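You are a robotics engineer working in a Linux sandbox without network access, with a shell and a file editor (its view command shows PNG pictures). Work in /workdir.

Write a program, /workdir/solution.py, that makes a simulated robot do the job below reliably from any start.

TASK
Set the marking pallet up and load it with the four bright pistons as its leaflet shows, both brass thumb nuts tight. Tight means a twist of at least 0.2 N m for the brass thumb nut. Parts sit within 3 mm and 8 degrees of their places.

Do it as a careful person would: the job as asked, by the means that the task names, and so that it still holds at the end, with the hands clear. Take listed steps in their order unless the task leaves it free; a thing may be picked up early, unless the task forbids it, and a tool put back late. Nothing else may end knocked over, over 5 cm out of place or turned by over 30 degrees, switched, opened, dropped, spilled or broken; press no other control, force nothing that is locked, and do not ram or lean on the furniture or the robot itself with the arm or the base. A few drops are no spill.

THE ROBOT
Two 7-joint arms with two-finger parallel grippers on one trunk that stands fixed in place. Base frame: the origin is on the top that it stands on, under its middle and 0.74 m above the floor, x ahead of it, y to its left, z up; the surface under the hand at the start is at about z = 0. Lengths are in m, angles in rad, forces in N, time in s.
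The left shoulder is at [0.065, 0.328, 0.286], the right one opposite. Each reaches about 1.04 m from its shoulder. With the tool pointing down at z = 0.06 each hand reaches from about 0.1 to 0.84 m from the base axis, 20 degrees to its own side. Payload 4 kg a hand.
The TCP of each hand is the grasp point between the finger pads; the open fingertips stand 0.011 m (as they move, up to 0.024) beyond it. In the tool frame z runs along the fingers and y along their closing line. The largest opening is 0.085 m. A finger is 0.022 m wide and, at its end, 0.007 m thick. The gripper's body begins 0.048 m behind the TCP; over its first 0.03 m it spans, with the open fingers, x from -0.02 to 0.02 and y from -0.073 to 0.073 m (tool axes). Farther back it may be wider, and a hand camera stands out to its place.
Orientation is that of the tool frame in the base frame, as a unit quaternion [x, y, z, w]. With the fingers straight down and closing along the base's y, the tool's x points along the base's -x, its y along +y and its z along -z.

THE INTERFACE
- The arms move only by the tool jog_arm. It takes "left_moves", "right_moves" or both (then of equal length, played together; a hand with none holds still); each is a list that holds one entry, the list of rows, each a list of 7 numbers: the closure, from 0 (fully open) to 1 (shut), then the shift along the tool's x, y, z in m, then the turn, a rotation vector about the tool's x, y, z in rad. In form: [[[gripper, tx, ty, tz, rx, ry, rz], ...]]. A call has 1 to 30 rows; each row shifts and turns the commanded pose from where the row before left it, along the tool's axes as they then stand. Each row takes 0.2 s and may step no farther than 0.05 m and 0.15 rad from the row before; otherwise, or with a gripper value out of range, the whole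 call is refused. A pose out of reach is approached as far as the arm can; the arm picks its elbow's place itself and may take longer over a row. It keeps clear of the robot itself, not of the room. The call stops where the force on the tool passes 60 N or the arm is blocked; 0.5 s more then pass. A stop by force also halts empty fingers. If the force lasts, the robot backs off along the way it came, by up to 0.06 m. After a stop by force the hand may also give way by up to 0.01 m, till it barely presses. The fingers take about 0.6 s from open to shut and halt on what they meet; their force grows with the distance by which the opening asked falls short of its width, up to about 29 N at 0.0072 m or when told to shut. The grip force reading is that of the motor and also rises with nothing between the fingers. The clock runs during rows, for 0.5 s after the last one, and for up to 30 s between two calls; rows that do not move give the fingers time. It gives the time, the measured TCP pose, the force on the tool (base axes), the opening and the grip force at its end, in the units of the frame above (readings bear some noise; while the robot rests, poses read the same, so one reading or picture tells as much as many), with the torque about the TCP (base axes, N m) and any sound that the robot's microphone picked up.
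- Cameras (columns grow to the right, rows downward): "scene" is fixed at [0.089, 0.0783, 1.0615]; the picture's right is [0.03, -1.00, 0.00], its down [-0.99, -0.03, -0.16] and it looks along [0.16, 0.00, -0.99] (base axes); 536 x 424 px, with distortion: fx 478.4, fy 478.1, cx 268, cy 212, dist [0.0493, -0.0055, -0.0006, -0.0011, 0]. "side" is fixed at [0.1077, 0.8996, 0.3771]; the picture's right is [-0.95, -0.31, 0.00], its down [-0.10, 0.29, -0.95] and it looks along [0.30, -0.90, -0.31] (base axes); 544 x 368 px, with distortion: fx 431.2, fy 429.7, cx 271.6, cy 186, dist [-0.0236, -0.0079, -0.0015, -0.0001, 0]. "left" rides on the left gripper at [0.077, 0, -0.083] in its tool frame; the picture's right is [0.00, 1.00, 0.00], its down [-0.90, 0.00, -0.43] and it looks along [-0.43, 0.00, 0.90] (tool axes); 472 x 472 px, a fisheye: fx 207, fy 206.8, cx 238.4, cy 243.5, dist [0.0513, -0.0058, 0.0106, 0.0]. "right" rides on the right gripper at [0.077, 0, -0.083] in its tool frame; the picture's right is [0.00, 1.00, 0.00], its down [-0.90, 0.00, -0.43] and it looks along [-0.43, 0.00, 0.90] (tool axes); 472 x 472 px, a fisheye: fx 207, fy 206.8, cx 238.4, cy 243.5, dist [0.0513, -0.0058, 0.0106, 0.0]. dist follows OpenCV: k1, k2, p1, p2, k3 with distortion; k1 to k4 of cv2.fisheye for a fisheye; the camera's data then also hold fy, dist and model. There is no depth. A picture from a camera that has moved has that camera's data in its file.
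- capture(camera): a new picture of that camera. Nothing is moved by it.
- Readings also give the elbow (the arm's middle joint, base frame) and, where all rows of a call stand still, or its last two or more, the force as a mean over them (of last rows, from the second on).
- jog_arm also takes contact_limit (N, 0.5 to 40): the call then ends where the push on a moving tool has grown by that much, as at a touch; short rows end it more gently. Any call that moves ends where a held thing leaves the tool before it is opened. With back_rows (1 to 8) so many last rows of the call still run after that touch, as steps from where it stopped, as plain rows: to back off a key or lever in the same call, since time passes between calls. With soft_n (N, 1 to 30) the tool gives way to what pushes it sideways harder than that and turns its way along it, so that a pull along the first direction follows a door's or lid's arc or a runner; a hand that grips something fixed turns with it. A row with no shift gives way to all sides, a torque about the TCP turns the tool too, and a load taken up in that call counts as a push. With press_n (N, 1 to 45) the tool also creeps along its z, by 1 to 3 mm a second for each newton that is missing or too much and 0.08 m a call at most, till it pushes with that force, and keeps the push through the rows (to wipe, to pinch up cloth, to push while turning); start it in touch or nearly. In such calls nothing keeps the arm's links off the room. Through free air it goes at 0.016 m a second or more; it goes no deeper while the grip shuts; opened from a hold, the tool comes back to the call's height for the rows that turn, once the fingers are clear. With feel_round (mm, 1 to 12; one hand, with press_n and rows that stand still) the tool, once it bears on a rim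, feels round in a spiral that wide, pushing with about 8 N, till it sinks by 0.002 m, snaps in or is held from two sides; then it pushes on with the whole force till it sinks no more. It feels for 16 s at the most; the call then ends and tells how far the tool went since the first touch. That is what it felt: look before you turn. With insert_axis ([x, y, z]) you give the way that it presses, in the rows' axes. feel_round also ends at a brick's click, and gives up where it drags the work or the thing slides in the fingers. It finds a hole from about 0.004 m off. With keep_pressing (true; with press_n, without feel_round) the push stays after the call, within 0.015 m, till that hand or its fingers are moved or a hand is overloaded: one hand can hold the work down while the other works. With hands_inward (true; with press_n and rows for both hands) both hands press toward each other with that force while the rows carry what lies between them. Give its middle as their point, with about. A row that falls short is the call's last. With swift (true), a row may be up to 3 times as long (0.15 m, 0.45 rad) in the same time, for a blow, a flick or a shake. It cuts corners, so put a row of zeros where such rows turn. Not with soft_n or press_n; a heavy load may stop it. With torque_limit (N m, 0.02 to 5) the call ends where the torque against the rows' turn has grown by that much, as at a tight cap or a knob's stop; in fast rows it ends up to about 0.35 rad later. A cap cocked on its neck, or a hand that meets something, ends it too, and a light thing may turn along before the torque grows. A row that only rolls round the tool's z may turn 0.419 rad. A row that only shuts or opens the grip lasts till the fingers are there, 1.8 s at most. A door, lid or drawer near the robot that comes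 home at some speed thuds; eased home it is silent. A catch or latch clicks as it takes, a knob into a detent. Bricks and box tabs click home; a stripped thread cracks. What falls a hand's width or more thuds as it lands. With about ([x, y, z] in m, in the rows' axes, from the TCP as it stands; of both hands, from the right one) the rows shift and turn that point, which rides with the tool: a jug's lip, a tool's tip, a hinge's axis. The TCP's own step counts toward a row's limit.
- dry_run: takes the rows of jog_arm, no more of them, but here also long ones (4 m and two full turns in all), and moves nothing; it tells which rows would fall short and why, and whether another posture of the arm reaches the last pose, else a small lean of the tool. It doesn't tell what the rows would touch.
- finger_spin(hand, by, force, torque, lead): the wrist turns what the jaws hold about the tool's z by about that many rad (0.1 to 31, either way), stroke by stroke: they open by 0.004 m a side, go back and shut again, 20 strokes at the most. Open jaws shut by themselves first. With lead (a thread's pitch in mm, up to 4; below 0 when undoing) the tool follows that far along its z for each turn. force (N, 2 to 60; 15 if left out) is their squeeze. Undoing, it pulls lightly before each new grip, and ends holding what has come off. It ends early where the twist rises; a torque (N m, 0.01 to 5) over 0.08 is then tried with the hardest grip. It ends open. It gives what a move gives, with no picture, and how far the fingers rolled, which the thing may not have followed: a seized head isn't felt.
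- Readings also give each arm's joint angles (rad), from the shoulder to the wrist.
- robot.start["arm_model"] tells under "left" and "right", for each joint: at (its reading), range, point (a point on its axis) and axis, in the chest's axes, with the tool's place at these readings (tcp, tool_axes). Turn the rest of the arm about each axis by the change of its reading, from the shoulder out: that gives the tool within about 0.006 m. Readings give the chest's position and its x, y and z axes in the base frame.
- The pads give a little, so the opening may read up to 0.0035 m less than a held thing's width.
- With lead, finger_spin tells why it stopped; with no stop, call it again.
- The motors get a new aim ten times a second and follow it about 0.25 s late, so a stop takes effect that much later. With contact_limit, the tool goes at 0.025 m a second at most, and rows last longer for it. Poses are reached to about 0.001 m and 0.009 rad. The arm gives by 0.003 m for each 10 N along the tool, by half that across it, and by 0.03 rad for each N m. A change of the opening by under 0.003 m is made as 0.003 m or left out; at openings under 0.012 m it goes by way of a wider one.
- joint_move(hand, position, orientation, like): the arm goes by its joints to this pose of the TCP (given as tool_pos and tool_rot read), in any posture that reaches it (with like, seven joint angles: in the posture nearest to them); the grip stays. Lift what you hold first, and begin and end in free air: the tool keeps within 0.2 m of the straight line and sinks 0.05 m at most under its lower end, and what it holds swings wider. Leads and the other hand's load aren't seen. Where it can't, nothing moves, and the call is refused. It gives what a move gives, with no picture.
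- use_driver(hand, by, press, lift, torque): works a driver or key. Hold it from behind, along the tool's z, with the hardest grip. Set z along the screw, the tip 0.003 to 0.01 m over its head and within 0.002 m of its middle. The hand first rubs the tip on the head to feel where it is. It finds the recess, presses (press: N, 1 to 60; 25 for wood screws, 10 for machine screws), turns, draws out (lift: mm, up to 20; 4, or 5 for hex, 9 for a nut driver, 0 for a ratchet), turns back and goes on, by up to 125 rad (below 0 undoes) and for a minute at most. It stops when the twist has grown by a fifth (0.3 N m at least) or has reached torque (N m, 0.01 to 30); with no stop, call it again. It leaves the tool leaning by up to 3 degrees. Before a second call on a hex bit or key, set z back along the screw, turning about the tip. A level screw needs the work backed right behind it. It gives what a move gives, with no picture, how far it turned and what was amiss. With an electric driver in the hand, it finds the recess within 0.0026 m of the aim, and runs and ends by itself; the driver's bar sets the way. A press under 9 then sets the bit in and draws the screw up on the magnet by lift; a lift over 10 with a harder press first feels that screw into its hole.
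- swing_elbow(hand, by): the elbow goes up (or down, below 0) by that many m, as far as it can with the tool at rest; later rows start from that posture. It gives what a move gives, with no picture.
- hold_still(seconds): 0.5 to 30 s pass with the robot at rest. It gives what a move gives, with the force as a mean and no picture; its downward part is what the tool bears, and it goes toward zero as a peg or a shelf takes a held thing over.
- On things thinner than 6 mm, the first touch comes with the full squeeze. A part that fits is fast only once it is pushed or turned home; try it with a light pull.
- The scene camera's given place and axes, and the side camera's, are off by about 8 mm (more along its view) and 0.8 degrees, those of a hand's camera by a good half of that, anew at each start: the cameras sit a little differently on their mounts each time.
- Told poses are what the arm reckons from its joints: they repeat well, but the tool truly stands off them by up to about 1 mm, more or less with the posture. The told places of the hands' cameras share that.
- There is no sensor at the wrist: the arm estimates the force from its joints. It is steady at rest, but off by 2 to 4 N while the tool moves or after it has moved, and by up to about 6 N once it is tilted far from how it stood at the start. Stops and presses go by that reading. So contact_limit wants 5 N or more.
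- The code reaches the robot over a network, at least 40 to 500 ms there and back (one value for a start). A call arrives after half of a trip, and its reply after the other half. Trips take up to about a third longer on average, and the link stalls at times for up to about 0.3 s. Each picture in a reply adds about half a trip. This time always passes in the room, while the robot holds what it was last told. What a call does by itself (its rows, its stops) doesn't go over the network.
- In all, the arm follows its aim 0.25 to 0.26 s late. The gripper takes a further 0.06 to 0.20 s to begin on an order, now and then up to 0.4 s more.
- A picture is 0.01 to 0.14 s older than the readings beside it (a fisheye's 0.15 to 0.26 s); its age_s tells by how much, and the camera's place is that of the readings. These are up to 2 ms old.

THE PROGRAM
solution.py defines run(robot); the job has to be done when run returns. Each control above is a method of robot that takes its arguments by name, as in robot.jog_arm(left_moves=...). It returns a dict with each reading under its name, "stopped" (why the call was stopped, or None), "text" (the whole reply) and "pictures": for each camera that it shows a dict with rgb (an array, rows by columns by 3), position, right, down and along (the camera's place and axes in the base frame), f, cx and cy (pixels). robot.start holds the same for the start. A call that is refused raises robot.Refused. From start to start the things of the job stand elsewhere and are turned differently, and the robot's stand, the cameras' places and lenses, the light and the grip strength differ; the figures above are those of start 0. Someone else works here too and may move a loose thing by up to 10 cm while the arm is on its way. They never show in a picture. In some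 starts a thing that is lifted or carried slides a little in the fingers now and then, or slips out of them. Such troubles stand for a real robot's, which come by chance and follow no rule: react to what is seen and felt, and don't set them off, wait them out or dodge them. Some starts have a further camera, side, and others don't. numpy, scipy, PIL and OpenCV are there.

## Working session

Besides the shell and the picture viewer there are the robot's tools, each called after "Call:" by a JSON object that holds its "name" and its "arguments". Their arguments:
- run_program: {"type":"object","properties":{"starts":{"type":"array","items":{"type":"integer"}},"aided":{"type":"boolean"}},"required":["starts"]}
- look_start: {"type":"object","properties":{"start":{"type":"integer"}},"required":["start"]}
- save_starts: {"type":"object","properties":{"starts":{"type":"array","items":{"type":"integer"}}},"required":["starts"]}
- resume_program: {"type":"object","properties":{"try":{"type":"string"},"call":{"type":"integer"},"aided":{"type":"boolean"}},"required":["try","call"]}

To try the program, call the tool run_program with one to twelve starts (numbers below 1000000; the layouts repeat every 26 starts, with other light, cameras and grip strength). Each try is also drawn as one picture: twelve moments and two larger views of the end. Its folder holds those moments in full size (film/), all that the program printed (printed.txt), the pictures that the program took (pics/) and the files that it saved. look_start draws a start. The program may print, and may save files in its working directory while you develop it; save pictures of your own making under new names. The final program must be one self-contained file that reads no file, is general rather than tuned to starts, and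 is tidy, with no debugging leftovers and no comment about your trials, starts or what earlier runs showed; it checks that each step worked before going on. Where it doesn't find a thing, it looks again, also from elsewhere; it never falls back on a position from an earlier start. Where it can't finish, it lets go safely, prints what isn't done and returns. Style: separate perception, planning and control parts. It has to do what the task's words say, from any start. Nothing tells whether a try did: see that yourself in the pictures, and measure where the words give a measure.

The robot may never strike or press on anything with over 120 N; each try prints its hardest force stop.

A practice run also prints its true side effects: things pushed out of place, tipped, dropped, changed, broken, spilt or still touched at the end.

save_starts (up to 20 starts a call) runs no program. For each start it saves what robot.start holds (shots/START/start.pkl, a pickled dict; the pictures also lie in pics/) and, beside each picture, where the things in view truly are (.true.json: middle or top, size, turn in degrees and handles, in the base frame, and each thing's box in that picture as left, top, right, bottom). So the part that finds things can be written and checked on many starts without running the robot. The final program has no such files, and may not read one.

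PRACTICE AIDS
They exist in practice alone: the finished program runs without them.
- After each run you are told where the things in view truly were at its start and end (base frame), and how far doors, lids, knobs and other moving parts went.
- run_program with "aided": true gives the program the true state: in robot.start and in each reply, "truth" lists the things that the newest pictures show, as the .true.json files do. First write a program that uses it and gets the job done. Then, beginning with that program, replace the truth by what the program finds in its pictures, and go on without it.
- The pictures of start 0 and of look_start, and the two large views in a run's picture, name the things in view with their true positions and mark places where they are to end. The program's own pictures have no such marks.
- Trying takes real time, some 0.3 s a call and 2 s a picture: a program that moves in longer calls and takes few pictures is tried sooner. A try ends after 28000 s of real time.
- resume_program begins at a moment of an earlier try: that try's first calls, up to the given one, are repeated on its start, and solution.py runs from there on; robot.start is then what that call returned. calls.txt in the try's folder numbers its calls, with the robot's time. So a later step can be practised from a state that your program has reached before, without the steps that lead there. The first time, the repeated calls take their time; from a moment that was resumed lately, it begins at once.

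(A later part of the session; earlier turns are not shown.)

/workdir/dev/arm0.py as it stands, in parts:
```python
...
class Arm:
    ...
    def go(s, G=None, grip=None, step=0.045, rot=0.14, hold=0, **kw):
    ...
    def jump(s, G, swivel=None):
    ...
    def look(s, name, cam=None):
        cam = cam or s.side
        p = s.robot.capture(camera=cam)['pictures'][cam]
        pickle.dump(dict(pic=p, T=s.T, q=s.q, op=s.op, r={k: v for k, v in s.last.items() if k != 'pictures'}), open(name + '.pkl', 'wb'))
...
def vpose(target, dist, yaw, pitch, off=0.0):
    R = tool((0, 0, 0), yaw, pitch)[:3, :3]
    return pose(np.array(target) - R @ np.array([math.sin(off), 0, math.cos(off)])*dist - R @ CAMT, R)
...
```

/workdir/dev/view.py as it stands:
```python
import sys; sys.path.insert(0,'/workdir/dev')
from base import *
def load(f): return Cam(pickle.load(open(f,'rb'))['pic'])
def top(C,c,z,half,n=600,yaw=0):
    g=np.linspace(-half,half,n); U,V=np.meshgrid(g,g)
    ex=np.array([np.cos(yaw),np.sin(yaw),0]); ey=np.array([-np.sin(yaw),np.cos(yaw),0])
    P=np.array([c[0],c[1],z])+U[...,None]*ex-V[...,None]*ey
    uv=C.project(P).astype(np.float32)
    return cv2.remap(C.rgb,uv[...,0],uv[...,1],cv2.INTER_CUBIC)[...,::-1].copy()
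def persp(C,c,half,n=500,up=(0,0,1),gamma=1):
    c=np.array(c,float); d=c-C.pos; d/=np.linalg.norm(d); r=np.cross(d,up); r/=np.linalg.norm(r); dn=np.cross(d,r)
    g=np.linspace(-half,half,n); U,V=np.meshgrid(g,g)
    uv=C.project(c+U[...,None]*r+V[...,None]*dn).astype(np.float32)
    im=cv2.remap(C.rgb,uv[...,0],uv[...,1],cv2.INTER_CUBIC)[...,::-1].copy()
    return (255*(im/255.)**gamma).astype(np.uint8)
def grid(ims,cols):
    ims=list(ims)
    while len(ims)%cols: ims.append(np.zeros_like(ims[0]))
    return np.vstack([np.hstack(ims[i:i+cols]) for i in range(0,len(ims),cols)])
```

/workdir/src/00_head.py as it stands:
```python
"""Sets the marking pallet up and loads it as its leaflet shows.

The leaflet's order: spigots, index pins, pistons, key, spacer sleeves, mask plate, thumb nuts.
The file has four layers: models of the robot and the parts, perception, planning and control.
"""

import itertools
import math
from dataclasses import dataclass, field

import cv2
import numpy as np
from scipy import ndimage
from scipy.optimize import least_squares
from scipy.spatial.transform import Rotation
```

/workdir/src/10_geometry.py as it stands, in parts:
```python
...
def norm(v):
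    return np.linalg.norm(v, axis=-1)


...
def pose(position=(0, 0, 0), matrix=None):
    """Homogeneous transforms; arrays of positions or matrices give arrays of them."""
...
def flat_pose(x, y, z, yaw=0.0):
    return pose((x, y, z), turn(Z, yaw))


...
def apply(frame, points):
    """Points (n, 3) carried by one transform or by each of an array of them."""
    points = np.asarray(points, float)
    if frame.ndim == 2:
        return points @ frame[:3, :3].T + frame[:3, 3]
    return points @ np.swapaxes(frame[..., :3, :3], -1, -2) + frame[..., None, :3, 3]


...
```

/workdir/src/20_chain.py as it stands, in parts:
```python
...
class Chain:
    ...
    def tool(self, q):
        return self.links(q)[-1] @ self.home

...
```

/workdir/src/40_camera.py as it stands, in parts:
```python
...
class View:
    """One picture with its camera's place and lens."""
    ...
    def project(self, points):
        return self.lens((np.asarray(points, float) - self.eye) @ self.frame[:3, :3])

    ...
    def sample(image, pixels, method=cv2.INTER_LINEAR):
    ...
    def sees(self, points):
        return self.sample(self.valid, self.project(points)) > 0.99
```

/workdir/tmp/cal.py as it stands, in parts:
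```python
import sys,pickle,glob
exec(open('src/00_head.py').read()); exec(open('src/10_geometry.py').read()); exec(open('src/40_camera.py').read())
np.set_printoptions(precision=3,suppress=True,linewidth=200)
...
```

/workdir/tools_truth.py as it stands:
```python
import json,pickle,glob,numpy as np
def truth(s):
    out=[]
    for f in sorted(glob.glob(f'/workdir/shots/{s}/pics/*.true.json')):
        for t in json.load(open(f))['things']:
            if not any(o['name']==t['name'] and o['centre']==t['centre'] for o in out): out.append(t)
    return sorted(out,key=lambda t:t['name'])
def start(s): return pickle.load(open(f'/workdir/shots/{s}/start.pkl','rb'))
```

View /workdir/tmp/a.png

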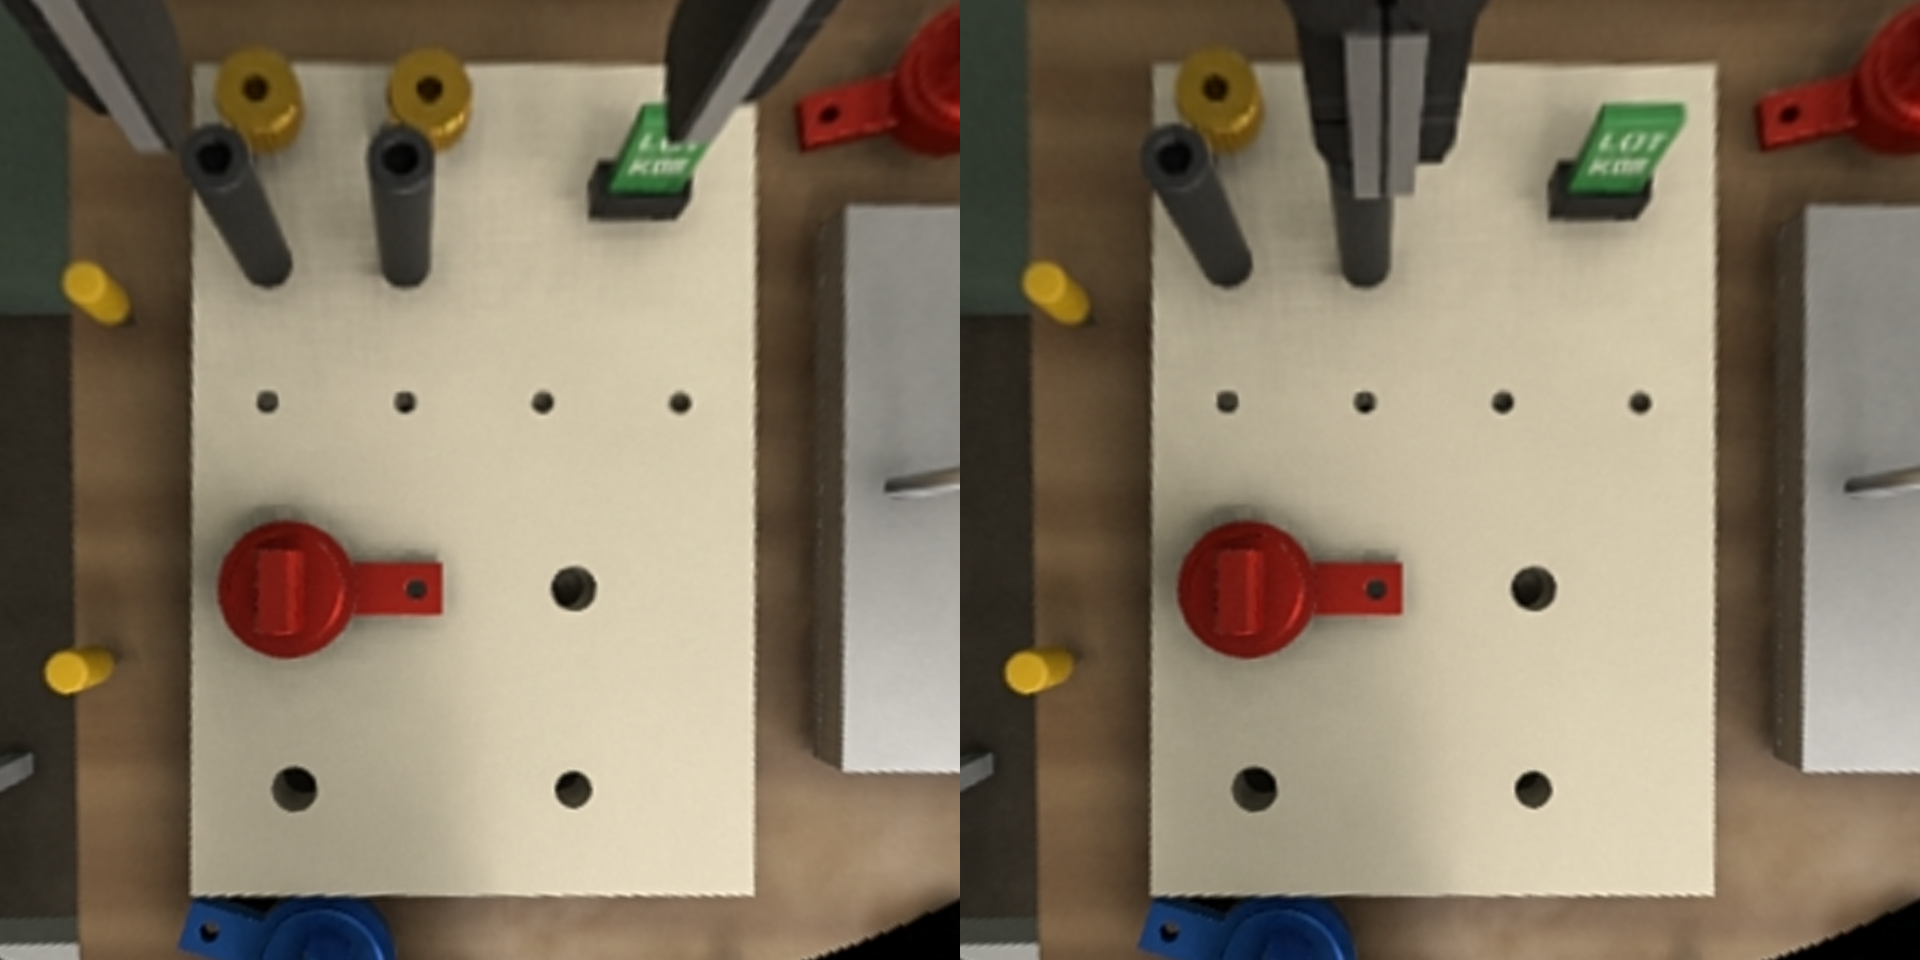

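```bash
cd /workdir; cat > dev/e4.py <<'E'
def run(robot):
    a = Arm(robot, 'right'); l = Arm(robot, 'left')
    P = [0.379, 0.355, 0.016]
    print(l.q)
    a.jump(tool([0.42, -0.1, 0.3], -60))
    l.jump(tool([0.42, 0.5, 0.25], -30))
    for k, args in enumerate([(0.22, -30, 0, -.1), (0.22, -120, 0, -.1), (0.22, 150, 0, -.1), (0.22, -100, 25, -.1)]):
        l.jump(vpose(P, *args)); l.look('palL_%d' % k)
    for k, args in enumerate([([0.46, 0.6, 0.03], 0.16, -90, 0, -.1), ([0.47, 0.6, 0.03], 0.16, -90, 35, 0), ([0.47, 0.62, 0.03], 0.17, -20, 30, -0.1), ([0.46, 0.56, 0.03], 0.15, -20, 20, -0.1)]):
        l.jump(vpose(*args)); l.look('kit_%d' % k)
    Rr = np.array([[0, 0, 1.], [1, 0, 0], [0, 1, 0]]).T
    a.jump(pose([0.40, 0.26, 0.24], Rr)); a.go(pose([0.40, 0.303, 0.193], Rr))
    cl = lambda w: max(0., 1 - w/0.0853)
    def show(name, p, yaw, w, dz=0.0):
        p = np.array(p)
        l.jump(tool(p + [0, 0, 0.07], yaw)); l.go(grip=cl(w + 0.025)); l.look(name + '_hover')
        l.go(tool(p, yaw), step=0.015); l.look(name + '_open')
        l.go(grip=1.0); l.go(tool(p + [0, 0, 0.08], yaw), step=0.02); l.look(name + '_held')
        l.go(tool([p[0], p[1], 0.2], yaw))
        l.jump(tool([0.40, 0.42, 0.31], -90)); l.go(tool([0.40, 0.305, 0.305 + dz], -90)); a.look(name + '_side'); l.look(name + '_held2')
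        l.go(tool([0.40, 0.33, 0.325], -90, 55)); a.look(name + '_under')
        l.go(tool([0.40, 0.33, 0.305 + dz], -90)); l.go(tool([0.40, 0.33, 0.305 + dz], -175)); a.look(name + '_side2')
        l.go(tool([0.40, 0.44, 0.31], -120))
        l.jump(tool([p[0], p[1], 0.2], yaw)); l.go(tool(p + [0, 0, 0.02], yaw)); l.go(tool(p, yaw), step=0.005, contact_limit=10)
        l.go(grip=cl(w + 0.025)); l.go(tool(p + [0, 0, 0.1], yaw))
    show('red', [0.325, 0.6605, 0.0635], 0, 0.012)
    show('blue', [0.1233, 0.6675, 0.0475], -60, 0.014)
    show('pin', [0.502, 0.720, 0.0415], 0, 0.014)
    show('sleeve', [0.438, 0.670, 0.0775], -90, 0.018, 0.01)
    show('narrow', [0.272, 0.136, 0.042], -104, 0.044)
    show('wide', [0.206, 0.029, 0.047], -105, 0.052)
E
cat src/00_head.py src/10_geometry.py src/20_chain.py dev/arm0.py dev/e4.py > solution.py
```

```text
(no output)
```

Call:
{"name": "run_program", "arguments": {"starts": [10]}}

```text
start 10: the program ran to its end; ended at 258 s after 164 calls; force stops 0; side effects: none; picture: runs/007_start10/film.png
truly, at the start (base frame, m): marking pallet middle [0.379, 0.355, 0.045], turned -93.0 degrees; blue spigot middle [0.152, 0.417, 0.017], turned 65.0 degrees; index pin middle [0.589, 0.606, 0.016], turned 64.0 degrees; wide bright piston middle [0.15, 0.183, 0.023], turned 180.0 degrees; red spigot middle [0.329, 0.732, 0.018], turned -93.0 degrees; index pin middle [0.615, 0.715, 0.016], turned 26.0 degrees; narrow bright piston middle [0.272, 0.136, 0.02], turned -104.0 degrees; red spigot middle [0.325, 0.646, 0.031], turned 0.0 degrees; index pin middle [0.546, 0.641, 0.016], turned 2.0 degrees; narrow bright piston middle [0.217, 0.298, 0.02], turned 83.0 degrees; blue spigot middle [0.112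, 0.661, 0.017], turned -60.0 degrees; index pin middle [0.502, 0.72, 0.016], turned -157.0 degrees; wide bright piston middle [0.206, 0.029, 0.023], turned -15.0 degrees; spacer sleeve middle [0.438, 0.67, 0.046], turned -90.0 degrees; spacer sleeve middle [0.438, 0.622, 0.046], turned -90.0 degrees; mask plate middle [0.434, 0.077, 0.013], turned -103.0 degrees
truly, at the end (base frame, m): marking pallet middle [0.379, 0.355, 0.045], turned -93.0 degrees; blue spigot middle [0.152, 0.417, 0.017], turned 65.0 degrees; index pin middle [0.589, 0.606, 0.016], turned 64.0 degrees; wide bright piston middle [0.15, 0.183, 0.023], turned 180.0 degrees; red spigot middle [0.329, 0.732, 0.018], turned -93.0 degrees; index pin middle [0.615, 0.715, 0.016], turned 26.0 degrees; narrow bright piston middle [0.319, 0.126, 0.02], turned -100.0 degrees; red spigot middle [0.325, 0.646, 0.031], turned 0.0 degrees; index pin middle [0.546, 0.641, 0.016], turned 2.0 degrees; narrow bright piston middle [0.217, 0.298, 0.02], turned 83.0 degrees; blue spigot middle [0.043, 0.703, 0.015], turned -63.0 degrees; index pin middle [0.502, 0.72, 0.016], turned -156.0 degrees; wide bright piston middle [0.231, 0.063, 0.026], turned -20.0 degrees; spacer sleeve middle [0.438, 0.67, 0.046], turned -90.0 degrees; spacer sleeve middle [0.438, 0.622, 0.046], turned -90.0 degrees; mask plate middle [0.434, 0.077, 0.013], turned -103.0 degrees
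 0.2 -0.4] [ 0.002  0.001 -0.002] F [-0.1  1.1  0.8] op 0.0 t 219.2 
left go [0.272 0.136 0.042] err [-0.2  0.  19.3] [ 0.     0.    -0.002] F [-0.2 -0.1  1.7] op 0.0 t 220.2 stopped in row 2 (left hand): the force on the tool changed by as much as was asked; the commanded pose now lies on the row's line, as far along as the tool got
    q [ 0.735  0.442 -0.002  2.349  0.003  0.351 -2.065] pred [ 0.735  0.504 -0.002  2.366  0.003  0.272 -2.066]
left go [0.2718 0.136  0.0613] err [ 0.  -0.1  0.2] [0. 0. 0.] F [-0.6  1.3  1.7] op 0.0692 t 221.6 
left go [0.272 0.136 0.142] err [0.  0.3 0.2] [-0.    -0.003 -0.002] F [-1.1 -0.2  0.1] op 0.0692 t 222.6 
left jump [0.206 0.029 0.117] err [ 0.2 -0.6  0.3] [-0.    -0.003  0.001] F [-1.3  2.1  1.4] op 0.0692 t 224.3 
left go [0.206 0.029 0.117] err [ 0.3 -0.3  0. ] [0.    0.    0.001] F [-1.5  1.7  2. ] op 0.0772 t 225.5 
left go [0.206 0.029 0.047] err [-0.1  0.1 -0.1] [ 0.003 -0.     0.001] F [-1.1  0.6  1.4] op 0.0772 t 227.2 
left go [0.206 0.029 0.047] err [-0.4  0.4  0. ] [-0.    -0.003  0.001] F [0.  0.9 0.8] op 0.052 t 229.1 
left go [0.206 0.029 0.127] err [-0.4  0.8  0.6] [-0.    -0.003  0.001] F [-2.4 -0.1  0. ] op 0.052 t 230.4 
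left go [0.206 0.029 0.2  ] err [ 0.   0.7 -0.3] [-0.    -0.003  0.001] F [-0.9 -0.1 -0.2] op 0.052 t 231.6 
left jump [0.4  0.42 0.31] err [-0.2  0.   0.1] [-0.004  0.001  0.006] F [-1.8  0.8 -0.6] op 0.052 t 236.9 
left go [0.4   0.305 0.305] err [-0.5  0.1  0.1] [ 0.003  0.    -0.001] F [-0.6  0.7  0.6] op 0.052 t 238.1 
left go [0.4   0.33  0.325] err [ 0.2  0.2 -0.6] [-0.003  0.003 -0.003] F [-0.7  3.7  4.4] op 0.052 t 240.3 
left go [0.4   0.33  0.305] err [0.4 0.3 0.2] [-0.004 -0.001  0.003] F [-2.2  0.8 -0.7] op 0.052 t 242.6 
left go [0.4   0.33  0.305] err [0.2 0.1 0.3] [ 0.002  0.    -0.001] F [-1.3 -0.5  0.6] op 0.052 t 245.4 
left go [0.4  0.44 0.31] err [-0.2  0.3  0. ] [ 0.001 -0.002 -0.003] F [-1.1 -0.8 -1.1] op 0.052 t 247.5 
left jump [0.206 0.029 0.2  ] err [-0.1  0.1 -0.1] [-0.003  0.    -0.005] F [-0.4 -0.4  0. ] op 0.0516 t 253.2 
left go [0.206 0.029 0.067] err [-0.1  0.7  0.3] [-0.003  0.    -0.005] F [-2.4  0.6 -0.7] op 0.0516 t 254.3 
left go [0.206 0.029 0.047] err [0.1 0.2 0.2] [-0.003  0.    -0.005] F [-1.5  0.9  0.1] op 0.0516 t 255.9 
left go [0.206 0.029 0.047] err [0.1 0.2 0.2] [-0.003  0.     0.004] F [-1.3  0.3  2.4] op 0.0768 t 257.1 
left go [0.206 0.029 0.147] err [-0.4  0.3  0.5] [-0.004 -0.001  0.004] F [-1.2  0.   1.4] op 0.0768 t 258.3
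```

```bash
cd /workdir; grep -n -i "stop\|REFUS\|NO IK\|slip\|left the" runs/007_start10/printed.txt | cut -c1-260; python3 -c "
import sys; sys.path.insert(0,'dev')
from view import *
import os
ims=[]
for k in ['side','side2','under']:
  for n in ['red','blue','pin','sleeve','narrow','wide']:
    f=f'runs/007_start10/{n}_{k}.pkl'
    d=pickle.load(open(f,'rb')); r=d['r']; R=Rot.from_quat(r['left_tool_rot']).as_matrix(); c=np.array(r['left_tool_pos'])+R[:,2]*0.03
    ims.append(persp(load(f),c,0.045 if n!='pin' else 0.025,320,gamma=0.7))
    if k=='side': print(n,r['left_opening'],r['left_grip_force'])
cv2.imwrite('tmp/a.png',grid(ims,6))
"
```

```text
102:left go [0.272 0.136 0.2  ] err [ 0.2  0.4 -0.2] [ 0.001 -0.002 -0.004] F [-0.8  1.6 -0.2] op 0.0096 t 198.5 heard: thud | stopped in row 2 (left hand): the held thing left the tool; the commanded pose is now the measured one
113:left go [0.272 0.136 0.042] err [-0.2  0.  19.3] [ 0.     0.    -0.002] F [-0.2 -0.1  1.7] op 0.0 t 220.2 stopped in row 2 (left hand): the force on the tool changed by as much as was asked; the commanded pose now lies on the row's line, as far along as th
red 0.0853 0.1
blue 0.0853 0.1
pin 0.0853 0.1
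sleeve 0.0853 0.1
narrow 0.0853 0.1
wide 0.0853 0.1
```

View /workdir/tmp/a.png

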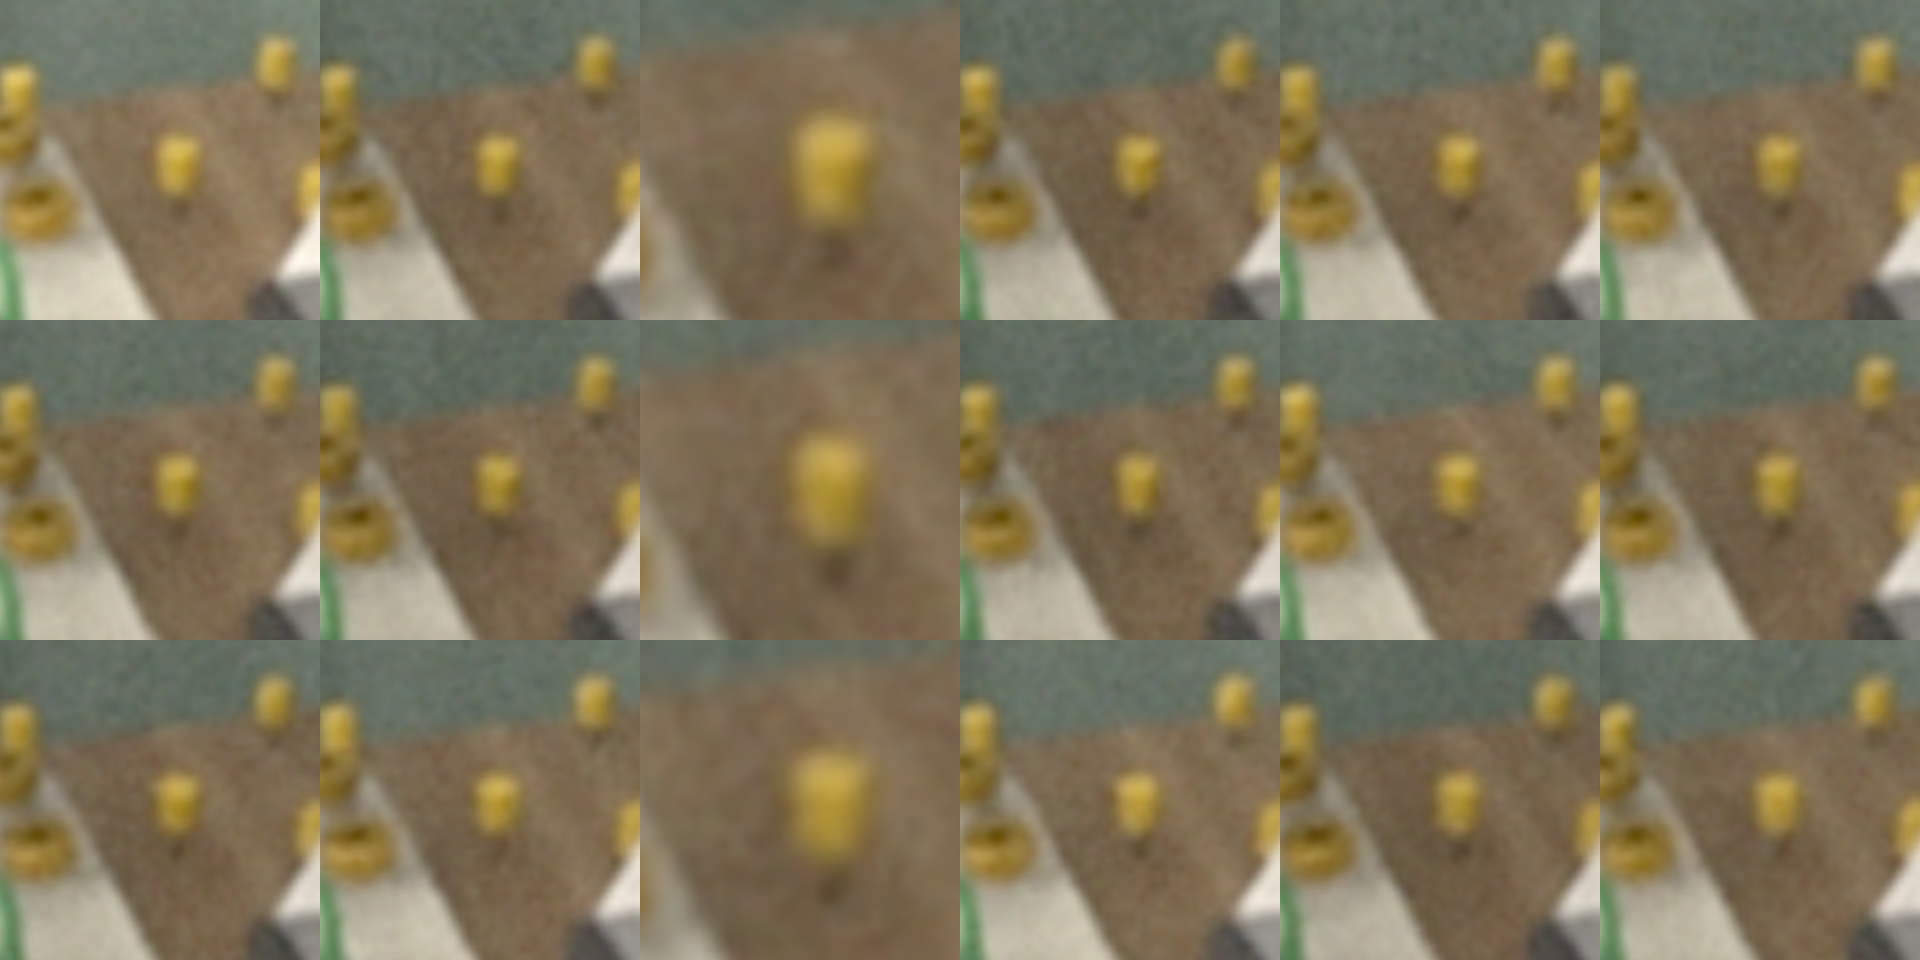

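```bash
cd /workdir; grep -n "op 0.0[0-5]" runs/007_start10/printed.txt | awk '{for(i=1;i<=NF;i++) if($i=="op") printf "%s:%s ", $1, $(i+1)}' | sed 's/:left//g'; python3 -c "
import sys; sys.path.insert(0,'dev')
from view import *
import os
ims=[]
for k in ['side','side2','under']:
  for n in ['red','blue','pin','sleeve','wide']:
    f=f'runs/007_start10/{n}_{k}.pkl'
    dz=0.01 if n=='sleeve' else 0
    c={'side':[.4,.305,.305+dz-.03],'side2':[.4,.33,.305+dz-.03],'under':[.4,.33-.03*.82,.325-.03*.57]}[k]
    ims.append(persp(load(f),c,0.045 if n!='pin' else 0.025,380,gamma=0.7))
cv2.imwrite('tmp/a.png',grid(ims,5))
"
```

```text
19:0.0372 20:0.0372 21:0.0124 22:0.0124 23:0.0124 24:0.0124 26:0.0124 27:0.0124 29:0.0124 30:0.0124 31:0.0124 32:0.0124 34:0.0124 35:0.0124 36:0.0364 37:0.0364 38:0.0364 39:0.0396 40:0.0396 56:0.0388 57:0.0388 58:0.0388 60:0.0388 61:0.0392 62:0.014 63:0.014 64:0.014 65:0.014 67:0.014 68:0.014 70:0.014 71:0.014 72:0.014 73:0.014 75:0.014 76:0.014 77:0.0384 78:0.0384 79:0.0384 80:0.0423 81:0.0423 82:0.0172 83:0.0172 84:0.0172 85:0.0172 87:0.0172 88:0.0172 89:0.0172 90:0.0172 91:0.0172 92:0.0172 93:0.0172 94:0.0172 95:0.0432 96:0.0432 97:0.0432 100:0.044 101:0.044 102:0.0096 120:0.052 121:0.052 122:0.052 123:0.052 124:0.052 125:0.052 126:0.052 127:0.052 128:0.052 129:0.0516 130:0.0516 131:0.0516 
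```

View /workdir/tmp/a.png

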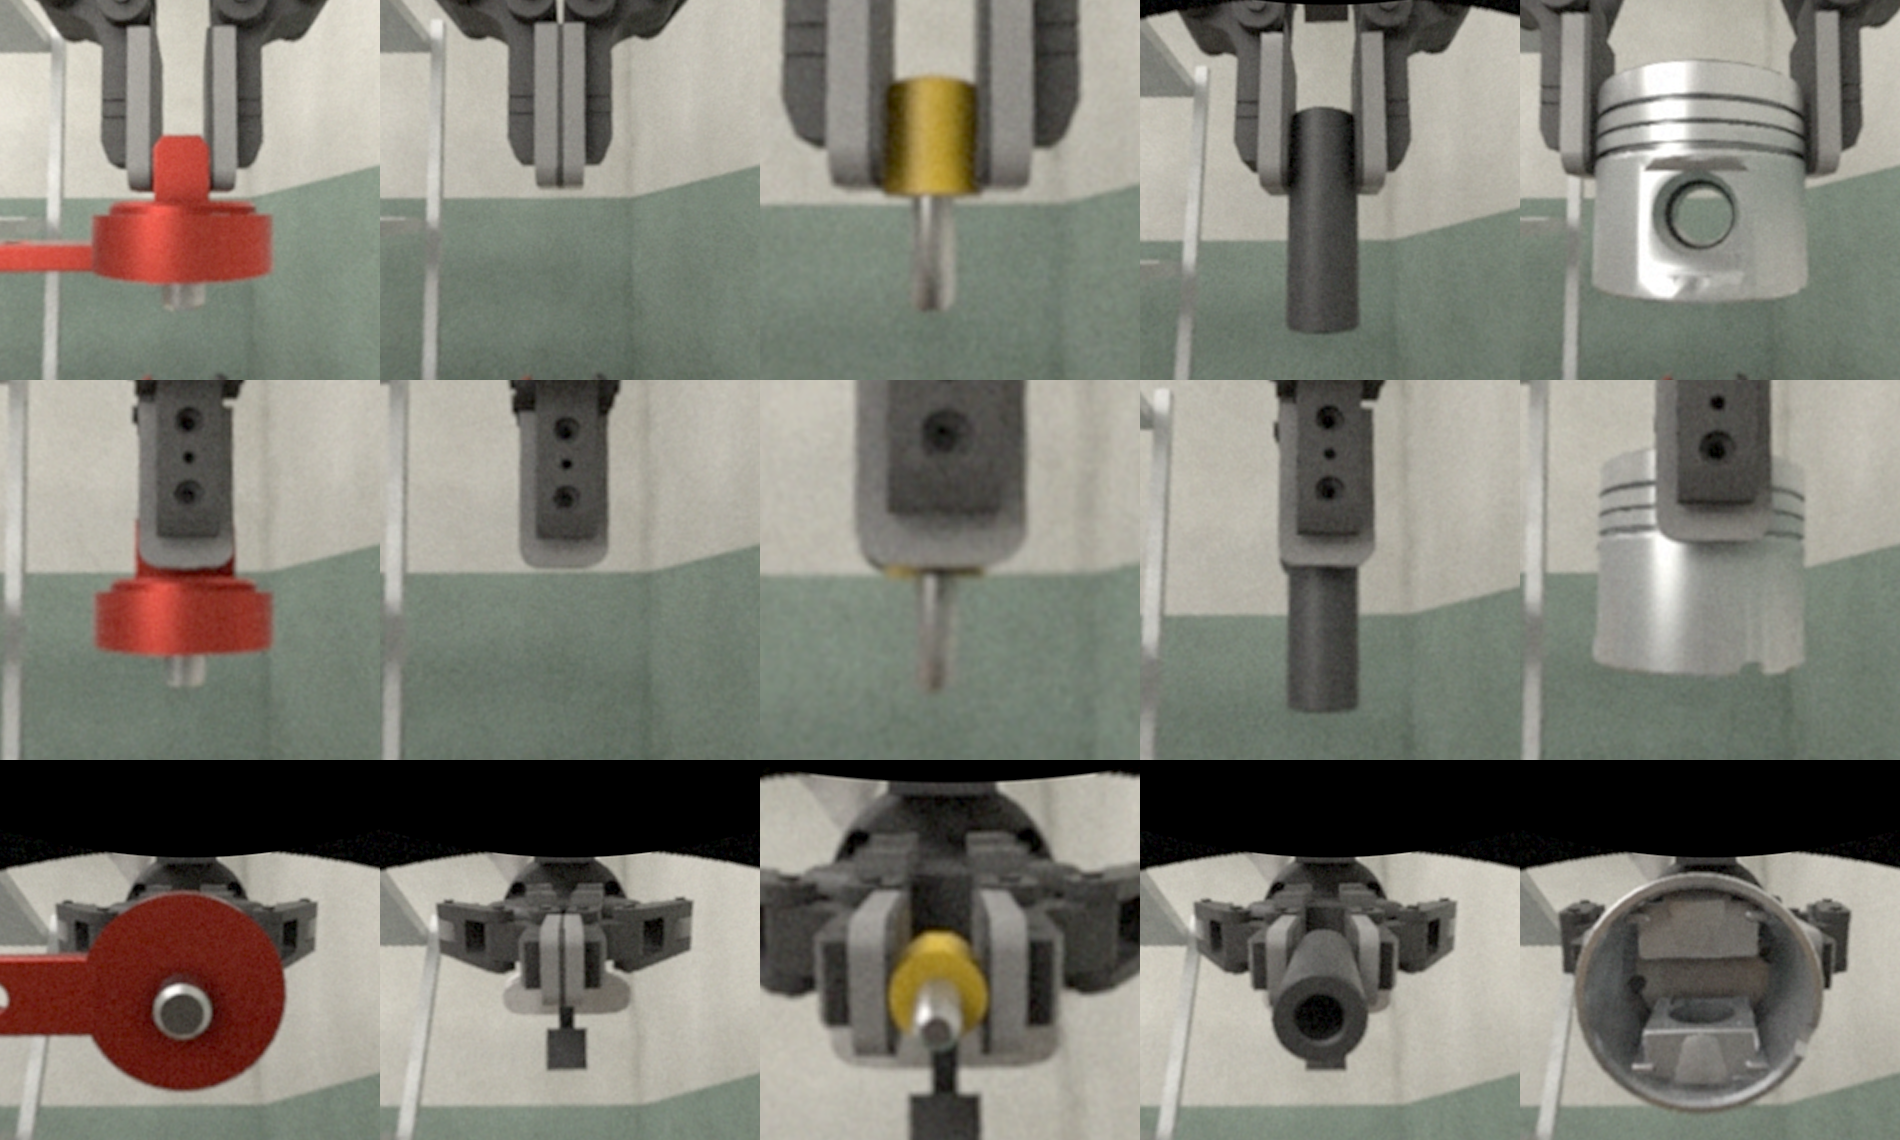

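```bash
cd /workdir; ls runs/007_start10/film; python3 -c "
import sys; sys.path.insert(0,'dev')
from view import *
import glob
L=lambda n: cv2.resize(load(f'runs/007_start10/{n}.pkl').rgb[...,::-1],(470,470))
F=sorted(glob.glob('runs/007_start10/film/*'))
f=lambda p: cv2.resize(cv2.imread(p)[:424,56:480],(470,470))
ims=[L('blue_hover'),L('narrow_held'),L('wide_held2'),f(F[-1]),L('red_held'),L('pin_held'),L('sleeve_held'),L('wide_open')]
cv2.imwrite('tmp/a.png',grid(ims,4))
"
```

```text
00_0s.png
01_19s.png
02_35s.png
03_57s.png
04_78s.png
05_95s.png
06_118s.png
07_140s.png
08_164s.png
09_194s.png
10_230s.png
11_258s.png
```

View /workdir/tmp/a.png

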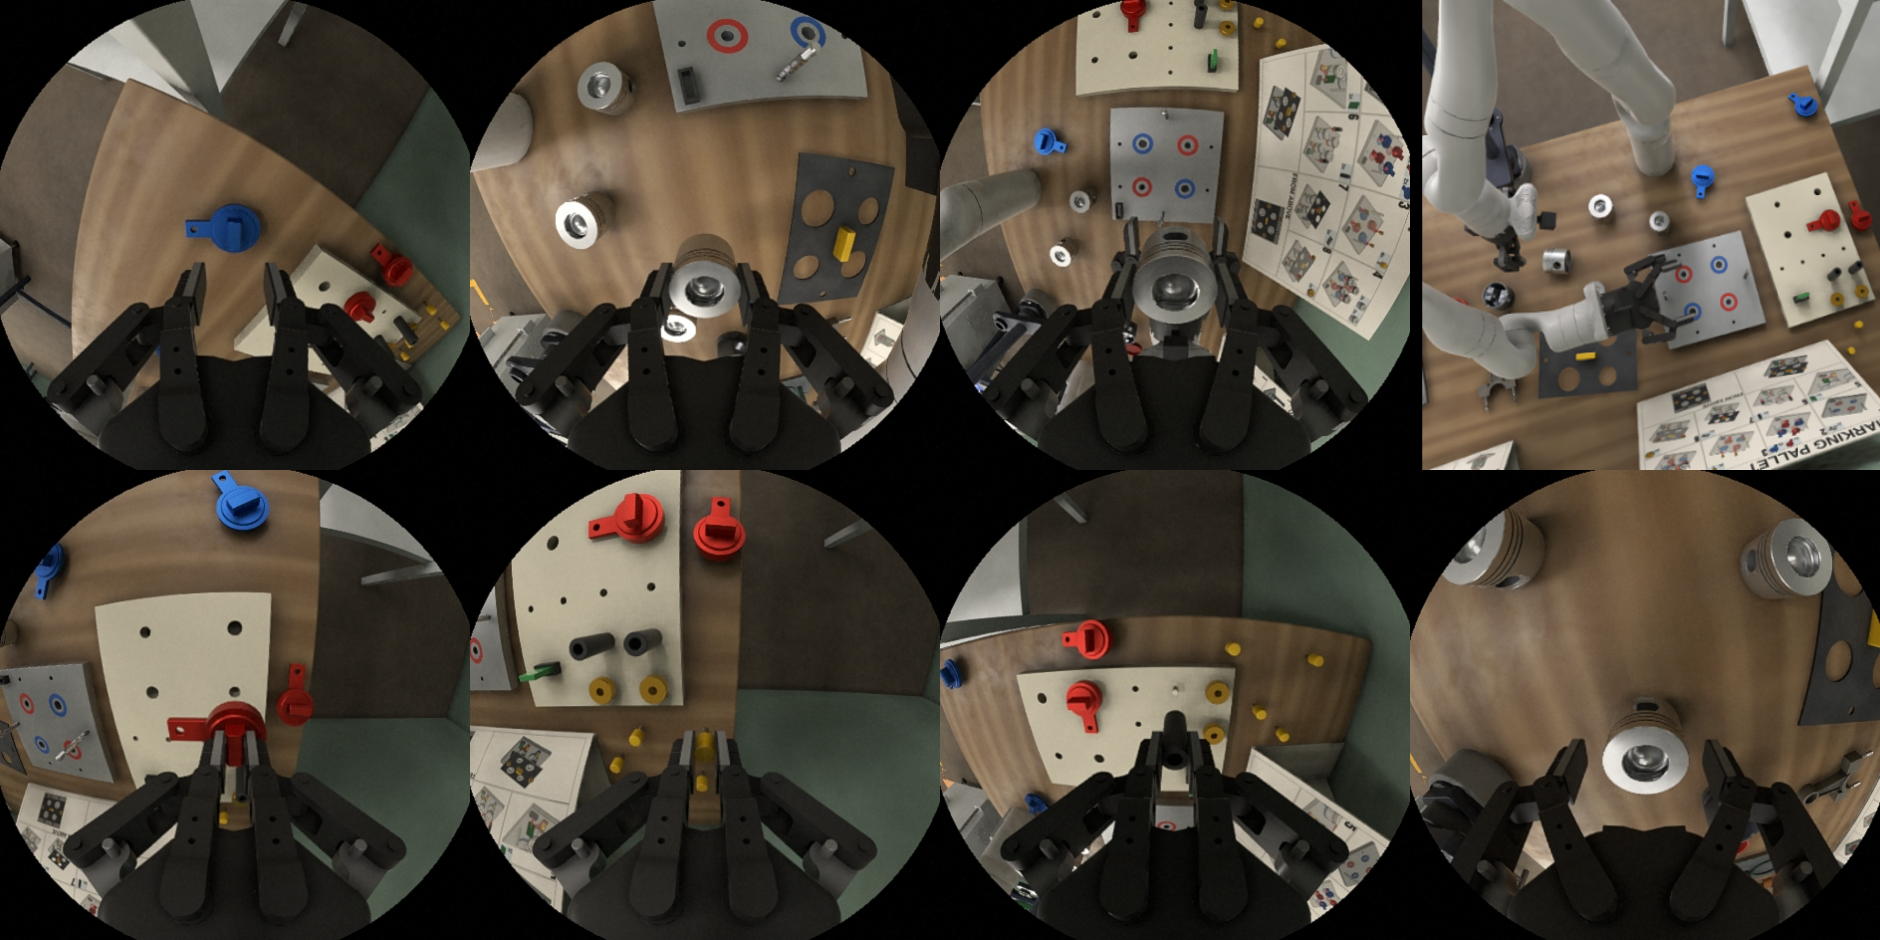

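```bash
cd /workdir; tail -8 runs/007_start10/calls.txt; cat > dev/e5.py <<'E'
def run(robot):
    print(list(robot.start.keys()))
    for c in ('left','scene','side'):
        p = robot.capture(camera=c)['pictures'][c]
        pickle.dump(dict(pic=p), open(c + '.pkl', 'wb'))
E
cat src/00_head.py src/10_geometry.py src/20_chain.py dev/arm0.py dev/e5.py > solution.py
```

```text
157 245.4 s jog_arm
158 245.5 s capture
159 247.5 s jog_arm
160 253.2 s joint_move
161 254.3 s jog_arm
162 255.9 s jog_arm
163 257.1 s jog_arm
164 258.3 s jog_arm
```

Call:
{"name": "resume_program", "arguments": {"try": "runs/007_start10", "call": 161}}

```text
start 10: the program ran to its end; ended at 255 s after 3 calls; force stops 0; side effects: pal piston3 is still touched; picture: runs/008_start10/film.png
truly, at the start (base frame, m): marking pallet middle [0.379, 0.355, 0.045], turned -93.0 degrees; blue spigot middle [0.152, 0.417, 0.017], turned 65.0 degrees; index pin middle [0.589, 0.606, 0.016], turned 64.0 degrees; wide bright piston middle [0.15, 0.183, 0.023], turned 180.0 degrees; red spigot middle [0.329, 0.732, 0.018], turned -93.0 degrees; index pin middle [0.615, 0.715, 0.016], turned 26.0 degrees; narrow bright piston middle [0.272, 0.136, 0.02], turned -104.0 degrees; red spigot middle [0.325, 0.646, 0.031], turned 0.0 degrees; index pin middle [0.546, 0.641, 0.016], turned 2.0 degrees; narrow bright piston middle [0.217, 0.298, 0.02], turned 83.0 degrees; blue spigot middle [0.112, 0.661, 0.017], turned -60.0 degrees; index pin middle [0.502, 0.72, 0.016], turned -157.0 degrees; wide bright piston middle [0.206, 0.029, 0.023], turned -15.0 degrees; spacer sleeve middle [0.438, 0.67, 0.046], turned -90.0 degrees; spacer sleeve middle [0.438, 0.622, 0.046],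 turned -90.0 degrees; mask plate middle [0.434, 0.077, 0.013], turned -103.0 degrees
truly, at the end (base frame, m): marking pallet middle [0.379, 0.355, 0.045], turned -93.0 degrees; blue spigot middle [0.152, 0.417, 0.017], turned 65.0 degrees; index pin middle [0.589, 0.606, 0.016], turned 64.0 degrees; wide bright piston middle [0.15, 0.183, 0.023], turned 180.0 degrees; red spigot middle [0.329, 0.732, 0.018], turned -93.0 degrees; index pin middle [0.615, 0.715, 0.016], turned 26.0 degrees; narrow bright piston middle [0.319, 0.126, 0.02], turned -100.0 degrees; red spigot middle [0.325, 0.646, 0.031], turned 0.0 degrees; index pin middle [0.546, 0.641, 0.016], turned 2.0 degrees; narrow bright piston middle [0.217, 0.298, 0.02], turned 83.0 degrees; blue spigot middle [0.043, 0.703, 0.015], turned -63.0 degrees; index pin middle [0.502, 0.72, 0.016], turned -156.0 degrees; wide bright piston middle [0.209, 0.038, 0.058], turned -10.0 degrees; spacer sleeve middle [0.438, 0.67, 0.046], turned -90.0 degrees; spacer sleeve middle [0.438, 0.622, 0.046], turned -90.0 degrees; mask plate middle [0.434, 0.077, 0.013], turned -103.0 degrees
['stopped', 'text', 'time', 'left_tool_pos', 'left_tool_rot', 'left_ft_force', 'left_torque', 'left_opening', 'left_grip_force', 'left_joint angles', 'left_elbow', 'right_tool_pos', 'right_tool_rot', 'right_ft_force', 'right_torque', 'right_opening', 'right_grip_force', 'right_joint angles', 'right_elbow', "left joints allow a turn about the tool's z of", 'chest position', 'chest axes', 'pictures', 'arm_model']
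```

```bash
cd /workdir; python3 -c "
import sys; sys.path.insert(0,'dev')
from view import *
L=lambda n: load(f'runs/008_start10/{n}.pkl')
ims=[persp(L('left'),(.206,.029,.06),0.05,450),persp(L('scene'),(.206,.029,.06),0.08,450),persp(L('side'),(.206,.029,.06),0.08,450)]
cv2.imwrite('tmp/a.png',grid(ims,3))
"
```

```text
(no output)
```

View /workdir/tmp/a.png

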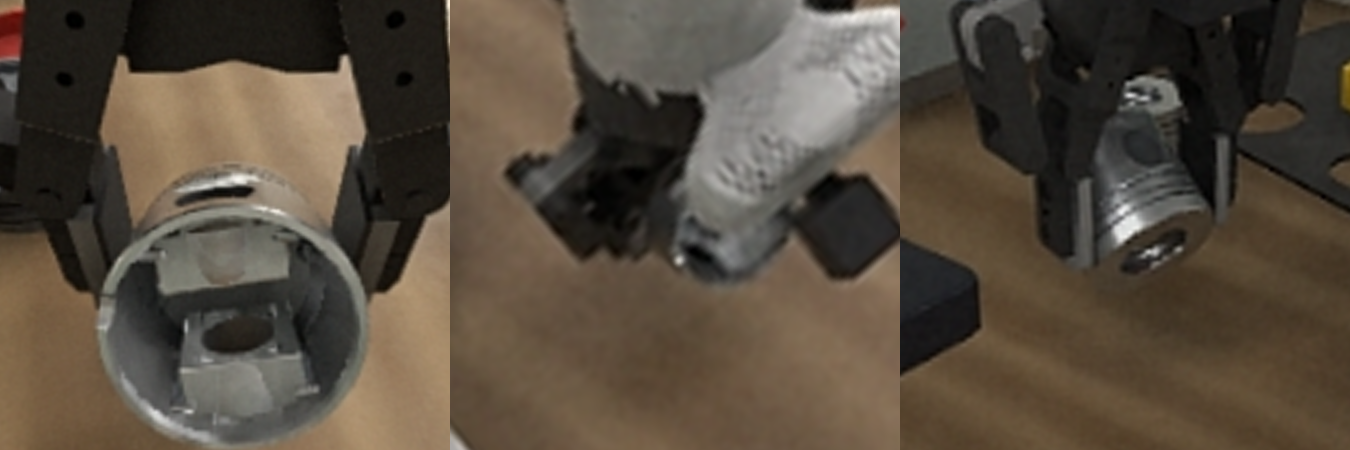

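```bash
cd /workdir
cat > tmp/col.py <<'E'
import sys,pickle,glob
sys.path.insert(0,'.')
from tools_truth import *
for f in ('00_head','10_geometry','40_camera'): exec(open(f'src/{f}.py').read())
import collections
np.set_printoptions(precision=2,suppress=True,linewidth=200)
D=collections.defaultdict(list)
for s in range(26):
    d=start(s); T=truth(s)
    pal=[t for t in T if t['name']=='marking pallet'][0]; F=flat_pose(*pal['centre'][:2],.016,np.radians(pal['yaw']))
    sl=sorted([t['centre'] for t in T if 'sleeve' in t['name']],key=lambda c:c[1]); 
    for c in ('scene','left','right'):
        v=View(d['pictures'][c]); R,G,B=np.moveaxis(v.rgb+4,-1,0)
        def patch(p,r):
            p=np.array(p,float)
            if v.fisheye and (v.project(p)[1]>260 or norm(p-v.eye)>.6): return None
            if not v.sees(p[None])[0]: return None
            g=np.linspace(-r,r,15); P=p+np.stack(np.meshgrid(g,g,[0]),-1).reshape(-1,3)
            return v.sample(v.rgb,v.project(P))+4
        def add(n,x,key=None,top=.5):
            if x is None: return
            if key: k=key(x); x=x[k>=np.quantile(k,1-top)]
            m=np.median(x,0); D[n].append([np.log(m[0]/m[1]),np.log(m[1]/m[2]),m.max()])
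        add('pallet',patch(F[:3,3],.02)); add('kit',patch(np.array(sl[0])+[-.07,-.02,-.026],.02)); add('wood',patch([.17,pal['centre'][1]-.15,0],.08))
        add('redring',patch(apply(F,[.04,-.04,0]),.03),lambda x:x[:,0]/x[:,1],.05); add('bluering',patch(apply(F,[.04,.04,0]),.03),lambda x:x[:,2]/x[:,0],.05)
        add('nut',patch(np.array(sl[0])+[.05,-.009,-.016],.025),lambda x:x[:,1]/x[:,2],.08); add('key',patch(np.array(sl[0])+[.025,-.082,0],.025),lambda x:x[:,1]/x[:,0],.04)
        for t in T:
            n=t['name']; p=np.array(t['centre'])
            if n=='index pin': add(n,patch(p+[0,0,.008],.02),lambda x:x[:,1]/x[:,2],.05)
            if n=='red spigot': add(n,patch(p,.03),lambda x:x[:,0]/x[:,1],.25)
            if n=='blue spigot': add(n,patch(p,.03),lambda x:x[:,2]/x[:,0],.25)
            if 'piston' in n: add('piston',patch(p*[1,1,2],.02))
            if 'mask' in n: add('mask',patch(p*[1,1,0],.07)); add('handle',patch(p,.03),lambda x:x[:,1]/x[:,2],.06)
            if 'sleeve' in n: add('sleeve',patch(p,.02),lambda x:-x[:,1],.1)
for n,x in D.items():
    x=np.array(x); print('%-12s'%n,len(x),*[np.quantile(x[:,i],[.07,.25,.5,.75,.93]) for i in range(3)])
E
python3 tmp/col.py
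```

```text
pallet       64 [-0.04 -0.03 -0.01  0.    0.02] [-0.01  0.01  0.03  0.04  0.06] [116.04 125.55 142.25 162.15 186.75]
kit          53 [-0.    0.01  0.03  0.04  0.06] [0.09 0.11 0.13 0.14 0.15] [159.2  184.94 202.06 223.94 251.06]
wood         61 [0.13 0.15 0.18 0.2  0.23] [0.18 0.22 0.25 0.29 0.31] [ 98.11 109.71 122.25 142.71 165.6 ]
redring      63 [0.52 0.6  0.68 0.75 0.81] [0.02 0.05 0.07 0.09 0.12] [115.22 135.11 149.98 170.15 186.47]
bluering     62 [-0.38 -0.32 -0.29 -0.25 -0.16] [-0.46 -0.42 -0.39 -0.35 -0.29] [105.07 120.93 138.92 155.99 172.58]
nut          50 [0.21 0.22 0.24 0.27 0.28] [0.96 1.01 1.06 1.1  1.16] [ 94.41 105.52 117.19 141.49 165.18]
key          54 [-0.54 -0.52 -0.47 -0.44 -0.35] [0.37 0.43 0.47 0.52 0.54] [ 73.23  97.64 118.41 138.66 162.08]
blue spigot  110 [-1.06 -0.93 -0.86 -0.78 -0.7 ] [-0.85 -0.7  -0.65 -0.62 -0.55] [ 70.71  96.65 118.94 150.3  196.5 ]
index pin    208 [0.17 0.19 0.21 0.23 0.27] [0.68 0.98 1.11 1.25 1.38] [111.12 139.32 163.6  191.79 223.88]
mask         54 [-0.02 -0.01  0.02  0.04  0.16] [0.   0.03 0.05 0.07 0.27] [ 54.94  65.3   70.71  75.95 105.09]
handle       54 [0.15 0.18 0.2  0.23 0.26] [0.99 1.18 1.29 1.41 1.55] [105.31 153.59 181.25 215.55 238.32]
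piston       226 [-0.02  0.    0.02  0.07  0.16] [-0.01  0.02  0.04  0.07  0.23] [ 93.75 116.55 141.01 167.32 214.92]
red spigot   110 [1.22 1.32 1.4  1.5  1.69] [0.18 0.23 0.28 0.33 0.42] [ 81.77 100.92 124.08 146.9  186.77]
sleeve       100 [-0.06 -0.02  0.01  0.04  0.11] [0.03 0.07 0.1  0.15 0.25] [32.01 40.34 45.52 51.63 59.51]
```

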